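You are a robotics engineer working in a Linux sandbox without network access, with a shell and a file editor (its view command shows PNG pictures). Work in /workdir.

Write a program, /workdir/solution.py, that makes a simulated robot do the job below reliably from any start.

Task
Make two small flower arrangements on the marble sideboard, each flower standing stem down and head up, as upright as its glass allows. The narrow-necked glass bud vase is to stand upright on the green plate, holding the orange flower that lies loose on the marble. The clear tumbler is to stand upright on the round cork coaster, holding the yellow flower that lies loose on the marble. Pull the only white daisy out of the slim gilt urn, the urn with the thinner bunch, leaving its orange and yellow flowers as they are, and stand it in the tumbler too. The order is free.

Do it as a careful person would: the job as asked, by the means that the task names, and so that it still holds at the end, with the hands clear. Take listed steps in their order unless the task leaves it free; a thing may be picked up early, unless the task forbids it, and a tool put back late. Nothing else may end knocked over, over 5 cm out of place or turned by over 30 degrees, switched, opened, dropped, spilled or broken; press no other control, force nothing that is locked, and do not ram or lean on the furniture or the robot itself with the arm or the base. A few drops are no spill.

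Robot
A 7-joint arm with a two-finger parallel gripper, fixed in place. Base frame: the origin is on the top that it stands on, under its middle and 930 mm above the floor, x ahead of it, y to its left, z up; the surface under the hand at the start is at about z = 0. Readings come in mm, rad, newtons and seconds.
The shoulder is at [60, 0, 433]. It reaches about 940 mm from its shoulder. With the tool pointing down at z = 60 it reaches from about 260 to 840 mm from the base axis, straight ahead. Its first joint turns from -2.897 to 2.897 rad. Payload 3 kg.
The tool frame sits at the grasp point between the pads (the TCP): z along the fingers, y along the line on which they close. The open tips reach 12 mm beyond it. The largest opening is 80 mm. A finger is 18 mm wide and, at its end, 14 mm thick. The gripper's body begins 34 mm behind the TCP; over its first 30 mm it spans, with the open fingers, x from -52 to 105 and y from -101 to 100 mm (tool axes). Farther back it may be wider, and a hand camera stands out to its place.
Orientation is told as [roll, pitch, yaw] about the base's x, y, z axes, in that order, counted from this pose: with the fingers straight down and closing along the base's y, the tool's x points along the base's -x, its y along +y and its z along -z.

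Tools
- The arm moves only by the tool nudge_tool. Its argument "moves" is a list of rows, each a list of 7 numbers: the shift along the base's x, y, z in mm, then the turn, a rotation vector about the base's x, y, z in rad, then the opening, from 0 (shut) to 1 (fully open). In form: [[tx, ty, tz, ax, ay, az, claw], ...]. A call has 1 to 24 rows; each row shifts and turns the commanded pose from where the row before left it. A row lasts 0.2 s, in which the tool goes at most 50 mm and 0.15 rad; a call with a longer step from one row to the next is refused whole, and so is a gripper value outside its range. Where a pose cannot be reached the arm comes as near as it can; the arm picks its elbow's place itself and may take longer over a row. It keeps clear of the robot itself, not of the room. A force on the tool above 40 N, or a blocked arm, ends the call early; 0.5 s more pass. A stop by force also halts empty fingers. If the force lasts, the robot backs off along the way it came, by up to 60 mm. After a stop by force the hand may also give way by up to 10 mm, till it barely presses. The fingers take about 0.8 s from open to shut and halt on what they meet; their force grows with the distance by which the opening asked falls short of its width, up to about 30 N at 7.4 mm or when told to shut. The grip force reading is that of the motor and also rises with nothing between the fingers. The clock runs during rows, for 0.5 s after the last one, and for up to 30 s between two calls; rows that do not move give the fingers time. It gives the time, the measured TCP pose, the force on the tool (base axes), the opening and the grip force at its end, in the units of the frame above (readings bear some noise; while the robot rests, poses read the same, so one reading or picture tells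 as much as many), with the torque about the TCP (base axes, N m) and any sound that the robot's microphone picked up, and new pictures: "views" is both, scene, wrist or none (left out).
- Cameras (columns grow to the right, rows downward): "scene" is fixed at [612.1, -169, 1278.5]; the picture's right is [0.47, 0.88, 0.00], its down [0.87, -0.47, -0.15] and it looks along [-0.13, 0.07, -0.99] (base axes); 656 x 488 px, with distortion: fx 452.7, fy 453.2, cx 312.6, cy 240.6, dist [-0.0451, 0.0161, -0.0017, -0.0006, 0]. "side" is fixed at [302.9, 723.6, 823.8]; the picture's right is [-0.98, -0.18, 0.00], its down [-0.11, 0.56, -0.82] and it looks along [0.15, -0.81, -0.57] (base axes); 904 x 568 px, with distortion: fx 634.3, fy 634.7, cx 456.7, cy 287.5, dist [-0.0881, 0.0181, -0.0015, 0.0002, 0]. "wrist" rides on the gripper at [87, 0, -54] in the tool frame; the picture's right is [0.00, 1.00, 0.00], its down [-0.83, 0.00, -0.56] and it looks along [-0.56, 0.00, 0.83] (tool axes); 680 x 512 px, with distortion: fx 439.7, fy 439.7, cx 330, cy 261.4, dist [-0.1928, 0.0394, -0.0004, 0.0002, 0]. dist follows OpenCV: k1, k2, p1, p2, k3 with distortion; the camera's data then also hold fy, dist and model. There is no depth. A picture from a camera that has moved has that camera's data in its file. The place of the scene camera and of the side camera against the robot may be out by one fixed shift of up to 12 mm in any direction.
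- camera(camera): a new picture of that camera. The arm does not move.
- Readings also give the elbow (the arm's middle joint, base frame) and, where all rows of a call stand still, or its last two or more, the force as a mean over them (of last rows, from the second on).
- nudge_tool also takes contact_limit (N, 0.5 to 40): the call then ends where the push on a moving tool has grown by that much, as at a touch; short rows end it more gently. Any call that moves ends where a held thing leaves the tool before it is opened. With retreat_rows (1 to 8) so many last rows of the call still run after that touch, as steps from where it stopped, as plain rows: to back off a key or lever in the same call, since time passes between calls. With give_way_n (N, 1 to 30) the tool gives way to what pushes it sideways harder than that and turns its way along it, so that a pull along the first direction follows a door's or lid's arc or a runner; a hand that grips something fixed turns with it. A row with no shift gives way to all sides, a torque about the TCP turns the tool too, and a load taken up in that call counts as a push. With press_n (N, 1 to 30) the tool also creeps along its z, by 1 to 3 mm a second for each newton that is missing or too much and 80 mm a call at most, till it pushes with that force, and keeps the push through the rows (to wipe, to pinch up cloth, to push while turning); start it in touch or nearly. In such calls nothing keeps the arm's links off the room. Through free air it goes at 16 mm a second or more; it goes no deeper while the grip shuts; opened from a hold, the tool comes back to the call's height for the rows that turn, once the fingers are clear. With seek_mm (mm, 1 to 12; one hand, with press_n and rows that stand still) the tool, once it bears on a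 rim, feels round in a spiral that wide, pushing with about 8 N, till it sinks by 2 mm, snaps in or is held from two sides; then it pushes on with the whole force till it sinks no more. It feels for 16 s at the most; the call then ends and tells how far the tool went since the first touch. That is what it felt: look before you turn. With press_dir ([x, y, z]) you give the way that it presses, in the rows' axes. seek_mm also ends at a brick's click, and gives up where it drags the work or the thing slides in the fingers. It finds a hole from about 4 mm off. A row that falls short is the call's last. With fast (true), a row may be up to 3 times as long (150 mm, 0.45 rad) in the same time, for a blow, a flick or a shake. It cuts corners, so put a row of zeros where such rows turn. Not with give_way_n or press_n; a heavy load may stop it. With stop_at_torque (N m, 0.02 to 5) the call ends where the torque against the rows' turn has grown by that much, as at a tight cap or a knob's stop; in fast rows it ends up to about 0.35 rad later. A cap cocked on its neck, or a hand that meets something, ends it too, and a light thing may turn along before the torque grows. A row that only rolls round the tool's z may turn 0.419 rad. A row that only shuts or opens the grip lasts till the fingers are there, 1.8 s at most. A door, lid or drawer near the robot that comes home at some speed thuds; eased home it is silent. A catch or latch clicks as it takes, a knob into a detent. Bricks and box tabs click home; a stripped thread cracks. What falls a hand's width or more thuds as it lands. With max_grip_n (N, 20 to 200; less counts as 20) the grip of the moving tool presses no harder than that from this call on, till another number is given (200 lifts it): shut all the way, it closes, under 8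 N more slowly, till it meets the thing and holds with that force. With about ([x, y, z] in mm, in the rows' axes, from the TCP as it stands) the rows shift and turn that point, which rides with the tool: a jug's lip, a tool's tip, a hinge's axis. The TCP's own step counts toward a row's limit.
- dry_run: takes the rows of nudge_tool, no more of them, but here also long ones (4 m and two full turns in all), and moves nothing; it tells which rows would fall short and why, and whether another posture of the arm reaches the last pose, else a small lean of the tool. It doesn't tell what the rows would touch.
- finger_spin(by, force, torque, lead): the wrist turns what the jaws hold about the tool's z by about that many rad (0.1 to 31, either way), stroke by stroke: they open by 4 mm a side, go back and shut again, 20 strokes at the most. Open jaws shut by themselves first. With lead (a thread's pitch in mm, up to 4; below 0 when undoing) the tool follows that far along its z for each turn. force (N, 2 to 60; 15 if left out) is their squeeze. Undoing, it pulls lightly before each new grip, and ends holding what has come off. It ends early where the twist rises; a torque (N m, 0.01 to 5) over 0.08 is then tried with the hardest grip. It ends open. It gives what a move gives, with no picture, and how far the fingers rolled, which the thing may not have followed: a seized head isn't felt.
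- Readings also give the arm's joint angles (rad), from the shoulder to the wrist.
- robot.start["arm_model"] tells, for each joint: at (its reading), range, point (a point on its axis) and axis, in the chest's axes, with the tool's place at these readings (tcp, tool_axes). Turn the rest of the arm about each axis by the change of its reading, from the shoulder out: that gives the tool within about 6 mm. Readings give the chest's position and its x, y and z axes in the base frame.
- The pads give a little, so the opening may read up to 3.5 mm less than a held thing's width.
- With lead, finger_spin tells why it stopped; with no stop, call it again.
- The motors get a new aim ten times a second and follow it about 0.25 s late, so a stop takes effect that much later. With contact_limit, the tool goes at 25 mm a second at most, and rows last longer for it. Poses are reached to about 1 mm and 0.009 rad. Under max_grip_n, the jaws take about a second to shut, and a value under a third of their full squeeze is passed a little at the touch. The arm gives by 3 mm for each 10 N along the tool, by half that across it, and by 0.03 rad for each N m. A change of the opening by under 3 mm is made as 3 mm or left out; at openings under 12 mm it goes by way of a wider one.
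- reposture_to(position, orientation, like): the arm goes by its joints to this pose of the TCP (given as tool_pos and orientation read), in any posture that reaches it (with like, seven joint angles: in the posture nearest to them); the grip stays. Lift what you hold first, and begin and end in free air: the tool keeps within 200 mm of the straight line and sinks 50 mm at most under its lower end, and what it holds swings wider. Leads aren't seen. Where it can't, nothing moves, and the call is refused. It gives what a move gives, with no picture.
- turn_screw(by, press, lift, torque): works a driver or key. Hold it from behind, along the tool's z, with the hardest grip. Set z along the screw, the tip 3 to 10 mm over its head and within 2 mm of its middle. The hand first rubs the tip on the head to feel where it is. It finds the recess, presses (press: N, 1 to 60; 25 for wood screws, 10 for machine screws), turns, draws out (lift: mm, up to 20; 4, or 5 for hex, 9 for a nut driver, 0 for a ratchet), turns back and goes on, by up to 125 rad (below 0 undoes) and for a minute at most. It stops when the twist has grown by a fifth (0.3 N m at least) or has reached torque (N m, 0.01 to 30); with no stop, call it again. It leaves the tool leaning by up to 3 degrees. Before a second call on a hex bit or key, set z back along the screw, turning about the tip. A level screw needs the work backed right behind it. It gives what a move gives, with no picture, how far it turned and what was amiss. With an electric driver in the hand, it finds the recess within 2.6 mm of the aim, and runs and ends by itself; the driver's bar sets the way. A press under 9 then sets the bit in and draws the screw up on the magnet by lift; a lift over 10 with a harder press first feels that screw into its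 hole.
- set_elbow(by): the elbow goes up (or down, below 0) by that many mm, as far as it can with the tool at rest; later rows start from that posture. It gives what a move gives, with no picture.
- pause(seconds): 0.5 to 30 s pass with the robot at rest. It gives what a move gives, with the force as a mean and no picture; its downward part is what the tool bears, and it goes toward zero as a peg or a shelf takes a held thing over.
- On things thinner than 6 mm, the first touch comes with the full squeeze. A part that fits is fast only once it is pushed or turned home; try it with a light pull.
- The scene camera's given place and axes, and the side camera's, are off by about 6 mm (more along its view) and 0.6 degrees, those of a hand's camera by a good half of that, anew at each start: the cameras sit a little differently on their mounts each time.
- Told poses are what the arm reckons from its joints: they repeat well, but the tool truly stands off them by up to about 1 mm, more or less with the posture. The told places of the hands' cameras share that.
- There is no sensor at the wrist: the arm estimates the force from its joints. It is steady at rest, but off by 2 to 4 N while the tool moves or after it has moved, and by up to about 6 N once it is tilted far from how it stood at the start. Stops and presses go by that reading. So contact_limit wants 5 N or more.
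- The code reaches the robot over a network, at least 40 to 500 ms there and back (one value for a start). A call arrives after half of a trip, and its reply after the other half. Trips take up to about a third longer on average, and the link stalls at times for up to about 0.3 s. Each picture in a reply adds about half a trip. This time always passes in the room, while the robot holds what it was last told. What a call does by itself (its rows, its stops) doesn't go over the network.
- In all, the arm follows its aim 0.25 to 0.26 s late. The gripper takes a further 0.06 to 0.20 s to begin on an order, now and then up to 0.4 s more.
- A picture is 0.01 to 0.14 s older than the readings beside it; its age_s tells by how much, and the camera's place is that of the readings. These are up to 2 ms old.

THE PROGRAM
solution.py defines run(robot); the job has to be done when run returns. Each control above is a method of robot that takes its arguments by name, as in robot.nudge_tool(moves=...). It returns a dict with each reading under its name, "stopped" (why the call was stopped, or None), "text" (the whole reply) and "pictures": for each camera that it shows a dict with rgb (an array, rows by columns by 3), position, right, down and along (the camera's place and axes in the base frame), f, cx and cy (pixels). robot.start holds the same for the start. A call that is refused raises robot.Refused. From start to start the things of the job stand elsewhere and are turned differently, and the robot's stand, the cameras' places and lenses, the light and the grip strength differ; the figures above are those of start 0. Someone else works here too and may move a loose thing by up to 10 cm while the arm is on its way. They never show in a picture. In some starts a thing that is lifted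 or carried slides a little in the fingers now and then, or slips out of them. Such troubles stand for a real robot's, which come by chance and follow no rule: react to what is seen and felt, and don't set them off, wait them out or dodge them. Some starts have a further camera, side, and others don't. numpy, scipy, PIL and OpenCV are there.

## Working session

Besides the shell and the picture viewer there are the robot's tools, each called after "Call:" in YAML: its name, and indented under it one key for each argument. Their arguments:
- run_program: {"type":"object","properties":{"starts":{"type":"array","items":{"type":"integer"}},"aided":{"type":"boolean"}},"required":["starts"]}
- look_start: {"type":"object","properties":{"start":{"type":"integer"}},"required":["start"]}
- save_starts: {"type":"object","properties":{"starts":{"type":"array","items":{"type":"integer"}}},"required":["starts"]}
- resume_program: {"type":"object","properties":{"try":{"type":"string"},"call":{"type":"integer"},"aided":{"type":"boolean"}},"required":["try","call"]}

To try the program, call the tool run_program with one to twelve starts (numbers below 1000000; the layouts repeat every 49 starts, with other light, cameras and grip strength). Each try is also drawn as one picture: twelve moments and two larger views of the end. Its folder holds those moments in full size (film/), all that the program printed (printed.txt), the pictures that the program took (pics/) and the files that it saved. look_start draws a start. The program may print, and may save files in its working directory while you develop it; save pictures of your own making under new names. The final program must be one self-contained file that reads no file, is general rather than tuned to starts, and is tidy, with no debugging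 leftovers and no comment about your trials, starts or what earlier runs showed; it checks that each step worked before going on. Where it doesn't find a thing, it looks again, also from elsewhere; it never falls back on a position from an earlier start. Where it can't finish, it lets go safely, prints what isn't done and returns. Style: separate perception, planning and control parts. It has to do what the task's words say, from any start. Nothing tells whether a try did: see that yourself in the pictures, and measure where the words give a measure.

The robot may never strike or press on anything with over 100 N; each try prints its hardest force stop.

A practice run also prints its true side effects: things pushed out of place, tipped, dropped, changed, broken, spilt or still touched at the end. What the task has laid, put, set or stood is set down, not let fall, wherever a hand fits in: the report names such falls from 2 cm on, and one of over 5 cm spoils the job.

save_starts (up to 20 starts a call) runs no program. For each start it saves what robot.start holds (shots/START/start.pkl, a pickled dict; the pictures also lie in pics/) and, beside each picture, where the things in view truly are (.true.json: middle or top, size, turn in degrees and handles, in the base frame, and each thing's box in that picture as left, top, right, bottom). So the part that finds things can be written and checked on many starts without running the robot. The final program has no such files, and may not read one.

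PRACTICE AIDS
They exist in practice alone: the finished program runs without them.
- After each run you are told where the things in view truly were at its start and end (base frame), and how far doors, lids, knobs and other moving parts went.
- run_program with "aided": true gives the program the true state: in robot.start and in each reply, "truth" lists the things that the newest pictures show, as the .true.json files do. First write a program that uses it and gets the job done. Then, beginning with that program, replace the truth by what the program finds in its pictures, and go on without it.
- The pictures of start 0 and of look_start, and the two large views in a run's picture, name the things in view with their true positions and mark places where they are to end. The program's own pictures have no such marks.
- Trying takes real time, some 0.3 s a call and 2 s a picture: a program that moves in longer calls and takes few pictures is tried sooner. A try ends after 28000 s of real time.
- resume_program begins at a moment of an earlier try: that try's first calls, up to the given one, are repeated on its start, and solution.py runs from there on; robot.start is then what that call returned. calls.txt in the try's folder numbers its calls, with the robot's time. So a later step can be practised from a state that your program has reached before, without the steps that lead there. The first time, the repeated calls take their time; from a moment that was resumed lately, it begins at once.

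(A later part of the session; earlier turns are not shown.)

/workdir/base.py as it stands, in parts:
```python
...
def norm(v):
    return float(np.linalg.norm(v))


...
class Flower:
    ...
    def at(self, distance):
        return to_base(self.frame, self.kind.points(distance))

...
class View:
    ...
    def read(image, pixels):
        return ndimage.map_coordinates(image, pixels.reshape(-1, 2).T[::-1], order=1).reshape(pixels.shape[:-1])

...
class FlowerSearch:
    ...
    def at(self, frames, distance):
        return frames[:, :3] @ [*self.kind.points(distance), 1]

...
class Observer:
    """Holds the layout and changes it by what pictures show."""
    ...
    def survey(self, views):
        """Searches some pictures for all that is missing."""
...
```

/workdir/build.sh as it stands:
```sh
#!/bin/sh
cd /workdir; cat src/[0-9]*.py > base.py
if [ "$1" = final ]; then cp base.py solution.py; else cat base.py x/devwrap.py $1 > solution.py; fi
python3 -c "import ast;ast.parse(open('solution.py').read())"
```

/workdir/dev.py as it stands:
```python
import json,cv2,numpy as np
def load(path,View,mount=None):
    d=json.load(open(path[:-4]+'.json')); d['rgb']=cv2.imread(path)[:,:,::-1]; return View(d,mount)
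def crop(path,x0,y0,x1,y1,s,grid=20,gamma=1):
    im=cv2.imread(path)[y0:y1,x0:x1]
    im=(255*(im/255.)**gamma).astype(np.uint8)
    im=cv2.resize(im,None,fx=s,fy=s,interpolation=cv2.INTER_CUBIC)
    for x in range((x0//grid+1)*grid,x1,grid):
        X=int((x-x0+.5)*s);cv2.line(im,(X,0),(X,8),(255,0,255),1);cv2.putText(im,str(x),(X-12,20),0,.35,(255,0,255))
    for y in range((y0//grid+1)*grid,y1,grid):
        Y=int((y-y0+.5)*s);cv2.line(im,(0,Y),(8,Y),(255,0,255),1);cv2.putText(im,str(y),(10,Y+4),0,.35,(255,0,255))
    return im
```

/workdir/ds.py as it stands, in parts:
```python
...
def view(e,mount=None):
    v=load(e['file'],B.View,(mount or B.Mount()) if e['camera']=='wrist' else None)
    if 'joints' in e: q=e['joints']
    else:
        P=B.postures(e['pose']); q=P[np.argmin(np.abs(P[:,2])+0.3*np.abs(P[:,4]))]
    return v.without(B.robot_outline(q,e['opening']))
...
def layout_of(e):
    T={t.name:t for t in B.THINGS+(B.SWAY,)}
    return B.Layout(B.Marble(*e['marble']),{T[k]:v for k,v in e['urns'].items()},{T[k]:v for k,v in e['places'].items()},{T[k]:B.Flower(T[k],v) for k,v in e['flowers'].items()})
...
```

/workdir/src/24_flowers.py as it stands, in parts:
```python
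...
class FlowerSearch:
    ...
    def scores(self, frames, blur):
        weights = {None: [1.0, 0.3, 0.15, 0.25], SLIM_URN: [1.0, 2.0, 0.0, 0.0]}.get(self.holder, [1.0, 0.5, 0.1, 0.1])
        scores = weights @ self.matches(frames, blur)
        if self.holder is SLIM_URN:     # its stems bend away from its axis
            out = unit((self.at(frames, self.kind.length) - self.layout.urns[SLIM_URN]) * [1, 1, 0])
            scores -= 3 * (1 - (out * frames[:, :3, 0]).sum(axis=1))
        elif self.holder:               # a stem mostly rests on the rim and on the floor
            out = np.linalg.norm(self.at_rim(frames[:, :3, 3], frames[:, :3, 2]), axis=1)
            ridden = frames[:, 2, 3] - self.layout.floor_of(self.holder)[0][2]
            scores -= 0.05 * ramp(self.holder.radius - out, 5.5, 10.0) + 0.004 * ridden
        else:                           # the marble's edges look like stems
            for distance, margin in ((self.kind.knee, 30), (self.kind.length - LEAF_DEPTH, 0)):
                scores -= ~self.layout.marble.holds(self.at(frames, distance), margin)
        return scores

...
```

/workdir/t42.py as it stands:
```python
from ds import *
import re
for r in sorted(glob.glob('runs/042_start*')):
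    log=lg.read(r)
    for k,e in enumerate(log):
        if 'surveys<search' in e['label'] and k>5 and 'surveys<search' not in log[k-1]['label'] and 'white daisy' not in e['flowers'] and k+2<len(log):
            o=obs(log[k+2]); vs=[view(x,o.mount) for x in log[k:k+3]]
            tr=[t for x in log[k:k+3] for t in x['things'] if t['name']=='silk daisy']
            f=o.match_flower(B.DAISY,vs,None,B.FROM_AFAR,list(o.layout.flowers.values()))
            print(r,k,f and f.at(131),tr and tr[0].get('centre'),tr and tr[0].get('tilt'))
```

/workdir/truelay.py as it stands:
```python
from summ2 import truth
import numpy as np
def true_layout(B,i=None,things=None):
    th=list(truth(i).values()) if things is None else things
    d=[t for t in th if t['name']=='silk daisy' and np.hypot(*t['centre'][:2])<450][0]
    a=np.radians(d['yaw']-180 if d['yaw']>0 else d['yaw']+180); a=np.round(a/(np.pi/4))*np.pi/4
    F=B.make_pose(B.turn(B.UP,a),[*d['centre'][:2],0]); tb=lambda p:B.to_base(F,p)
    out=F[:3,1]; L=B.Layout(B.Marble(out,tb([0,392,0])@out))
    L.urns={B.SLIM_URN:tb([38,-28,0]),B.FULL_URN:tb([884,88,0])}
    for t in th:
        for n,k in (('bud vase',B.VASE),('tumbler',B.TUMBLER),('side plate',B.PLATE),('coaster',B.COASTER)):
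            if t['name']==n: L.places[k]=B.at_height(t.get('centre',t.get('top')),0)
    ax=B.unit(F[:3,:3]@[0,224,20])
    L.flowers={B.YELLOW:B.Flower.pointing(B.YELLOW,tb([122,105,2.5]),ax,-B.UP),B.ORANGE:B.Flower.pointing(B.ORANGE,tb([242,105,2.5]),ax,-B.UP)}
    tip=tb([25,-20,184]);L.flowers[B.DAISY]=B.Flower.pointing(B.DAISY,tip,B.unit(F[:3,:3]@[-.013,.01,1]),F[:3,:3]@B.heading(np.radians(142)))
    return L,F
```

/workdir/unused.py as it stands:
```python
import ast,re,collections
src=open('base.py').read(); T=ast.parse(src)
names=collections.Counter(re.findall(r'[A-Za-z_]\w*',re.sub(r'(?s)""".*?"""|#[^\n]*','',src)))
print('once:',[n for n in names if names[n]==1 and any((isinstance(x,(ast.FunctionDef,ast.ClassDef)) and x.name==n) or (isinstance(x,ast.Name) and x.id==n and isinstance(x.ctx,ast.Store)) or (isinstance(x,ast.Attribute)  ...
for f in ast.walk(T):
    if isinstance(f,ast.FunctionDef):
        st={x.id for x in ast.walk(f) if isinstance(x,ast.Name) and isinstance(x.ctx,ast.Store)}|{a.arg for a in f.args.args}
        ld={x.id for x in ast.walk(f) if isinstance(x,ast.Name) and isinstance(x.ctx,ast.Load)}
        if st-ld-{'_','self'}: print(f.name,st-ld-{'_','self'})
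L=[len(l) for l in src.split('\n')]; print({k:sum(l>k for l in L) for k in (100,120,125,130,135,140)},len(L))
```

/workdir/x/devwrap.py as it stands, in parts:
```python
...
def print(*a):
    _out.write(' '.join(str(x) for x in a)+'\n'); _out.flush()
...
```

View /workdir/v.png

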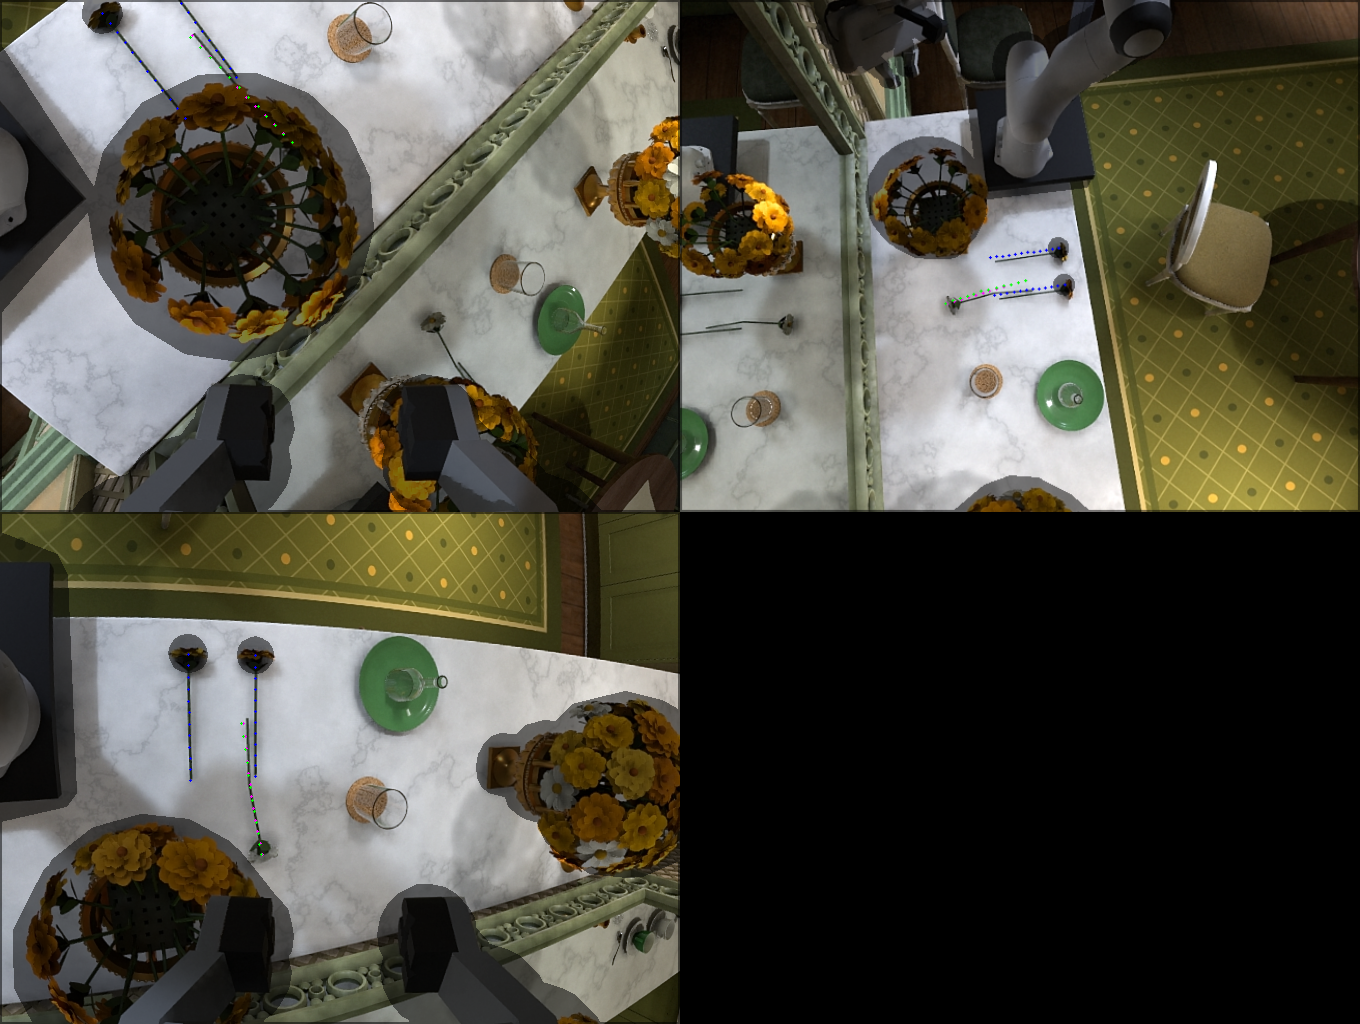

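```bash
cd /workdir && for b in 6.5 14.0; do sed -i "s/if holder else [0-9.]* /if holder else $b /" src/24_flowers.py; ./build.sh; echo $b; python t42.py; done
```

```text
6.5
runs/042_start112 28 [ 298.7 -211.2   23.4] [288.0, -771.0, 0.0] 78
runs/042_start114 27 [ 411.7 -707.     6.5] [394.0, -726.0, 18.0] 88
runs/042_start115 32 [ 469.1 -153.8    4.6] [486.0, -160.0, 4.0] 81
14.0
runs/042_start112 28 [ 293.8 -780.1    4.4] [288.0, -771.0, 0.0] 78
runs/042_start114 27 [ 411.8 -707.     6.4] [394.0, -726.0, 18.0] 88
runs/042_start115 32 [ 465.  -152.7   19.6] [486.0, -160.0, 4.0] 81
```

```bash
cd /workdir && sed -i "s/(self.kind.length - LEAF_DEPTH, 0))/(self.kind.length, 0))/" src/24_flowers.py && ./build.sh && python t42.py && cat t22.py | head -40
```

```text
runs/042_start112 28 [ 293.8 -780.1    4.4] [288.0, -771.0, 0.0] 78
runs/042_start114 27 [ 411.8 -707.     6.4] [394.0, -726.0, 18.0] 88
runs/042_start115 32 [ 465.  -152.7   19.6] [486.0, -160.0, 4.0] 81
from ds import *
for r in ('runs/027_start7','runs/027_start3','runs/031_start9','runs/027_start0'):
    L=lg.read(r)
    ks=[k for k,e in enumerate(L) if 'surveys' in e['label'] and e['camera']=='scene' and e['t']>100]
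    for k in ks:
        o=obs(L[k+1]); vs=[view(e,o.mount) for e in L[k-1:k+2]]
        t=[(t['centre'],t.get('tilt'),t.get('yaw')) for t in L[k]['things'] if 'daisy' in t['name']]
        if B.DAISY in o.layout.flowers: continue
        vs=o.past_urns(vs)
        S=B.FlowerSearch(vs,o.layout,B.DAISY,None,o.layout.marble.along*450,o.layout.flowers.values())
        g=S.lying_guesses(); f,s,h=S.best(g)
        print(r,k,t[:1],len(g),f.at(114.5),f.tip,f.head,round(s,2),round(h,2))
```

```bash
cd /workdir && cat > t44.py <<'E'
from ds import *
import sys
for r in sorted(glob.glob('runs/04[01]_start*')):
    log=lg.read(r); ks=[k for k,e in enumerate(log[:8]) if 'surveys<search' in e['label']][:3]
    o=B.Observer(); vs=[view(log[k],o.mount) for k in ks]; o.survey(vs)
    tr=[np.array(t['centre']) for k in ks for t in log[k]['things'] if 'spare' in t['name'] and 'centre' in t]
    e=layout_of(log[ks[-1]+1])
    print(r[5:],[t.name for t in o.missing],[(round(min(B.norm(f.at(114.5)-t) for t in tr)),round(B.norm(f.head-e.flowers[k].head))) for k,f in o.layout.flowers.items() if k is not B.DAISY and k in e.flowers],flush=True)
E
python t44.py; python unused.py
```

```text
040_start14 [] [(6, 0), (7, 0)]
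040_start21 [] [(6, 0), (6, 0)]
040_start24 [] [(3, 0), (3, 0)]
040_start25 ['yellow flower'] [(1, 0)]
040_start4 ['yellow flower'] [(1, 0)]
040_start40 ['yellow flower'] [(2, 0)]
040_start43 [] [(0, 0), (1, 0)]
040_start44 [] [(4, 0), (5, 0)]
040_start45 [] [(2, 0), (3, 0)]
040_start46 [] [(3, 0), (4, 0)]
040_start47 [] [(5, 0), (7, 0)]
040_start48 [] [(4, 0), (4, 0)]
041_start100 [] [(7, 0), (6, 0)]
041_start101 ['yellow flower'] [(5, 0)]
041_start102 [] [(2, 0), (2, 0)]
041_start103 [] [(3, 0), (3, 0)]
041_start104 [] [(4, 0), (5, 0)]
041_start105 [] [(1, 0), (2, 0)]
041_start106 [] [(2, 0), (1, 0)]
041_start107 [] [(1, 0), (1, 0)]
041_start108 [] [(2, 0), (1, 0)]
041_start109 [] [(2, 0), (3, 0)]
041_start110 [] [(2, 0), (3, 0)]
041_start111 ['yellow flower'] [(4, 0)]
once: ['numpy']
{100: 226, 120: 0, 125: 0, 130: 0, 135: 0, 140: 0} 2551
```

```bash
cd /workdir && for r in 040_start25 040_start4 040_start40 041_start101 041_start111; do echo $r; sed -n 1,16p runs/$r/dev.txt | cut -c1-140; done
```

```text
040_start25
   [0 __init__<__init__] t 1 open 80.0
search  t 1 cpu 0 mount [0. 0. 0. 0. 0. 0.]
   [1 surveys<search] t 11 open 80.0
   [2 surveys<search] t 12 open 80.0
   [3 surveys<search] t 14 open 80.0
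      spot green plate False [734.1  71.4   0. ] err [-2.9 -0.6]
      spot cork coaster True [ 586.1 -170.3    0. ] err [-2.9  0.7]
      spot bud vase True [ 468.7 -175.5   -0. ] err [-1.3 -0.5]
      spot tumbler False [ 842.9 -142.6    0. ] err [-1.1 -1.6]
      match white daisy slim urn 3 0.27 0.69 tilt 0.9 tip [-7.3  6.9  0. ] true tilt 1 off [ 17.8 -19.5 -20.5]
      match yellow flower tumbler 3 0.25 0.00 tilt 34.6 tip [ 20.7 -20.3   0. ] 
      match orange flower bud vase 3 0.15 0.00 tilt 13.0 tip [24.9  2.7  0. ] 
      match orange flower None 3 0.76 0.68 tilt 84.8 tip [ 379.3 -129.3    2.5] true tilt 85 off [-0.9  0.7 -0.2]
      match yellow flower None 3 0.75 0.00 tilt 84.8 tip [260.4  84.5   2.5] 
   [4 look<surveys] t 21 open 80.0
   [5 look<surveys] t 28 open 80.0
040_start4
   [0 __init__<__init__] t 1 open 80.1
search  t 1 cpu 0 mount [0. 0. 0. 0. 0. 0.]
   [1 surveys<search] t 13 open 80.1
   [2 surveys<search] t 14 open 80.1
   [3 surveys<search] t 16 open 80.1
      spot green plate False [630.1  15.6   0. ] err [1.1 1.6]
      spot cork coaster True [ 821.5 -180.7    0. ] err [1.5 3.3]
      spot bud vase True [ 340.7 -197.9    0. ] err [-0.3  2.1]
      spot tumbler False [847.9 -20.3   0. ] err [-3.1  3.7]
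      match white daisy slim urn 3 0.09 0.69 tilt 0.9 tip [-8.5 10.2  0. ] true tilt 1 off [ 20.7 -18.2 -20.5]
      match yellow flower tumbler 3 0.22 0.00 tilt 34.8 tip [ 24.8 -17.7   0. ] 
      match orange flower bud vase 3 0.15 0.00 tilt 12.1 tip [  8.1 -23.6   0. ] 
      match orange flower None 3 0.62 0.63 tilt 84.8 tip [ 379.7 -129.     2.5] true tilt 85 off [-1.   1.  -0.2]
      match yellow flower None 3 0.65 0.00 tilt 84.8 tip [260.3  84.4   2.5] 
   [4 look<surveys] t 23 open 80.1
   [5 look<surveys] t 29 open 80.1
040_start40
   [0 __init__<__init__] t 1 open 80.0
search  t 1 cpu 1 mount [0. 0. 0. 0. 0. 0.]
   [1 surveys<search] t 13 open 80.0
   [2 surveys<search] t 14 open 80.0
   [3 surveys<search] t 16 open 80.0
      spot green plate False [757.8  29.6   0. ] err [ 1.8 -3.4]
      spot cork coaster True [ 588.6 -238.     0. ] err [ 0.6 -3. ]
      spot bud vase True [483.9 -45.2   0. ] err [-2.1 -2.2]
      spot tumbler False [ 851.7 -133.1    0. ] err [-3.3 -3.1]
      match white daisy slim urn 3 0.34 0.69 tilt 0.9 tip [-10.1   9.4   0. ] true tilt 1 off [ 19.  -19.1 -20.5]
      match yellow flower tumbler 3 0.19 0.00 tilt 35.4 tip [ 22.8 -22.4   0. ] 
      match orange flower bud vase 3 0.17 0.00 tilt 12.4 tip [24.9 -2.4  0. ] 
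      match orange flower None 3 0.65 0.63 tilt 84.8 tip [ 378.4 -131.5    2.5] true tilt 85 off [-1.2 -1.5 -0.2]
      match yellow flower None 3 0.67 0.00 tilt 84.8 tip [260.1  84.4   2.5] 
   [4 look<surveys] t 23 open 80.0
   [5 look<surveys] t 29 open 80.0
041_start101
   [0 __init__<__init__] t 1 open 80.0
search  t 1 cpu 1 mount [0. 0. 0. 0. 0. 0.]
   [1 surveys<search] t 12 open 80.0
   [2 surveys<search] t 13 open 80.0
   [3 surveys<search] t 16 open 80.0
      spot green plate False [710.1  39.2   0. ] err [6.1 4.2]
      spot cork coaster True [ 480.7 -231.3    0. ] err [6.7 2.7]
      spot bud vase False [ 335.9 -201.4    0. ] err [4.9 4.6]
      spot tumbler True [ 850.8 -236.3    0. ] err [4.8 1.7]
      match white daisy slim urn 3 0.29 0.69 tilt 0.9 tip [-11.1   7.3   0. ] true tilt 1 off [ 22.1 -21.1 -20.5]
      match yellow flower tumbler 3 0.23 0.00 tilt 38.5 tip [27. -3.  0.] 
      match orange flower bud vase 3 0.23 0.00 tilt 9.9 tip [ 13.5 -21.    0. ] 
      match orange flower None 3 0.74 0.62 tilt 84.8 tip [ 384.  -127.7    2.5] true tilt 85 off [ 4.   2.3 -0.2]
      match yellow flower None 3 0.72 0.00 tilt 84.8 tip [265.4  85.9   2.5] 
   [4 look<surveys] t 23 open 80.0
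   [5 look<surveys] t 29 open 80.0
041_start111
   [0 __init__<__init__] t 1 open 79.9
search  t 1 cpu 1 mount [0. 0. 0. 0. 0. 0.]
   [1 surveys<search] t 14 open 79.9
   [2 surveys<search] t 15 open 79.9
   [3 surveys<search] t 17 open 79.9
      spot green plate False [620.7  30.3   0. ] err [0.7 3.3]
      spot cork coaster True [ 599.5 -229.7    0. ] err [2.5 2.3]
      spot bud vase True [ 362.7 -217.4    0. ] err [ 3.7 -1.4]
      spot tumbler True [ 821.8 -226.5    0. ] err [11.8 -1.5]
      match white daisy slim urn 3 0.23 0.69 tilt 0.9 tip [-10.3   5.5   0. ] true tilt 1 off [ 18.9 -20.9 -20.5]
      match yellow flower tumbler 3 0.25 0.00 tilt 36.2 tip [21.8  0.9  0. ] 
      match orange flower bud vase 3 0.36 0.00 tilt 10.8 tip [ 20.9 -13.8   0. ] 
      match orange flower None 3 0.81 0.63 tilt 84.8 tip [ 384.8 -129.8    2.5] true tilt 85 off [ 4.4  0.2 -0.2]
      match yellow flower None 3 0.75 0.00 tilt 84.8 tip [263.4  87.9   2.5] 
   [4 look<surveys] t 24 open 79.9
   [5 look<surveys] t 30 open 79.9
```

```bash
cd /workdir && ./build.sh final && tail -5 solution.py && wc solution.py && grep -n "open(\|pickle\|truth" solution.py
```

```text
        print('Not done: ' + '; '.join(undone) + '.' if undone else 'Both arrangements are made.')


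def run(robot):
    Job(robot).run()
  2550  14600 122132 solution.py
```

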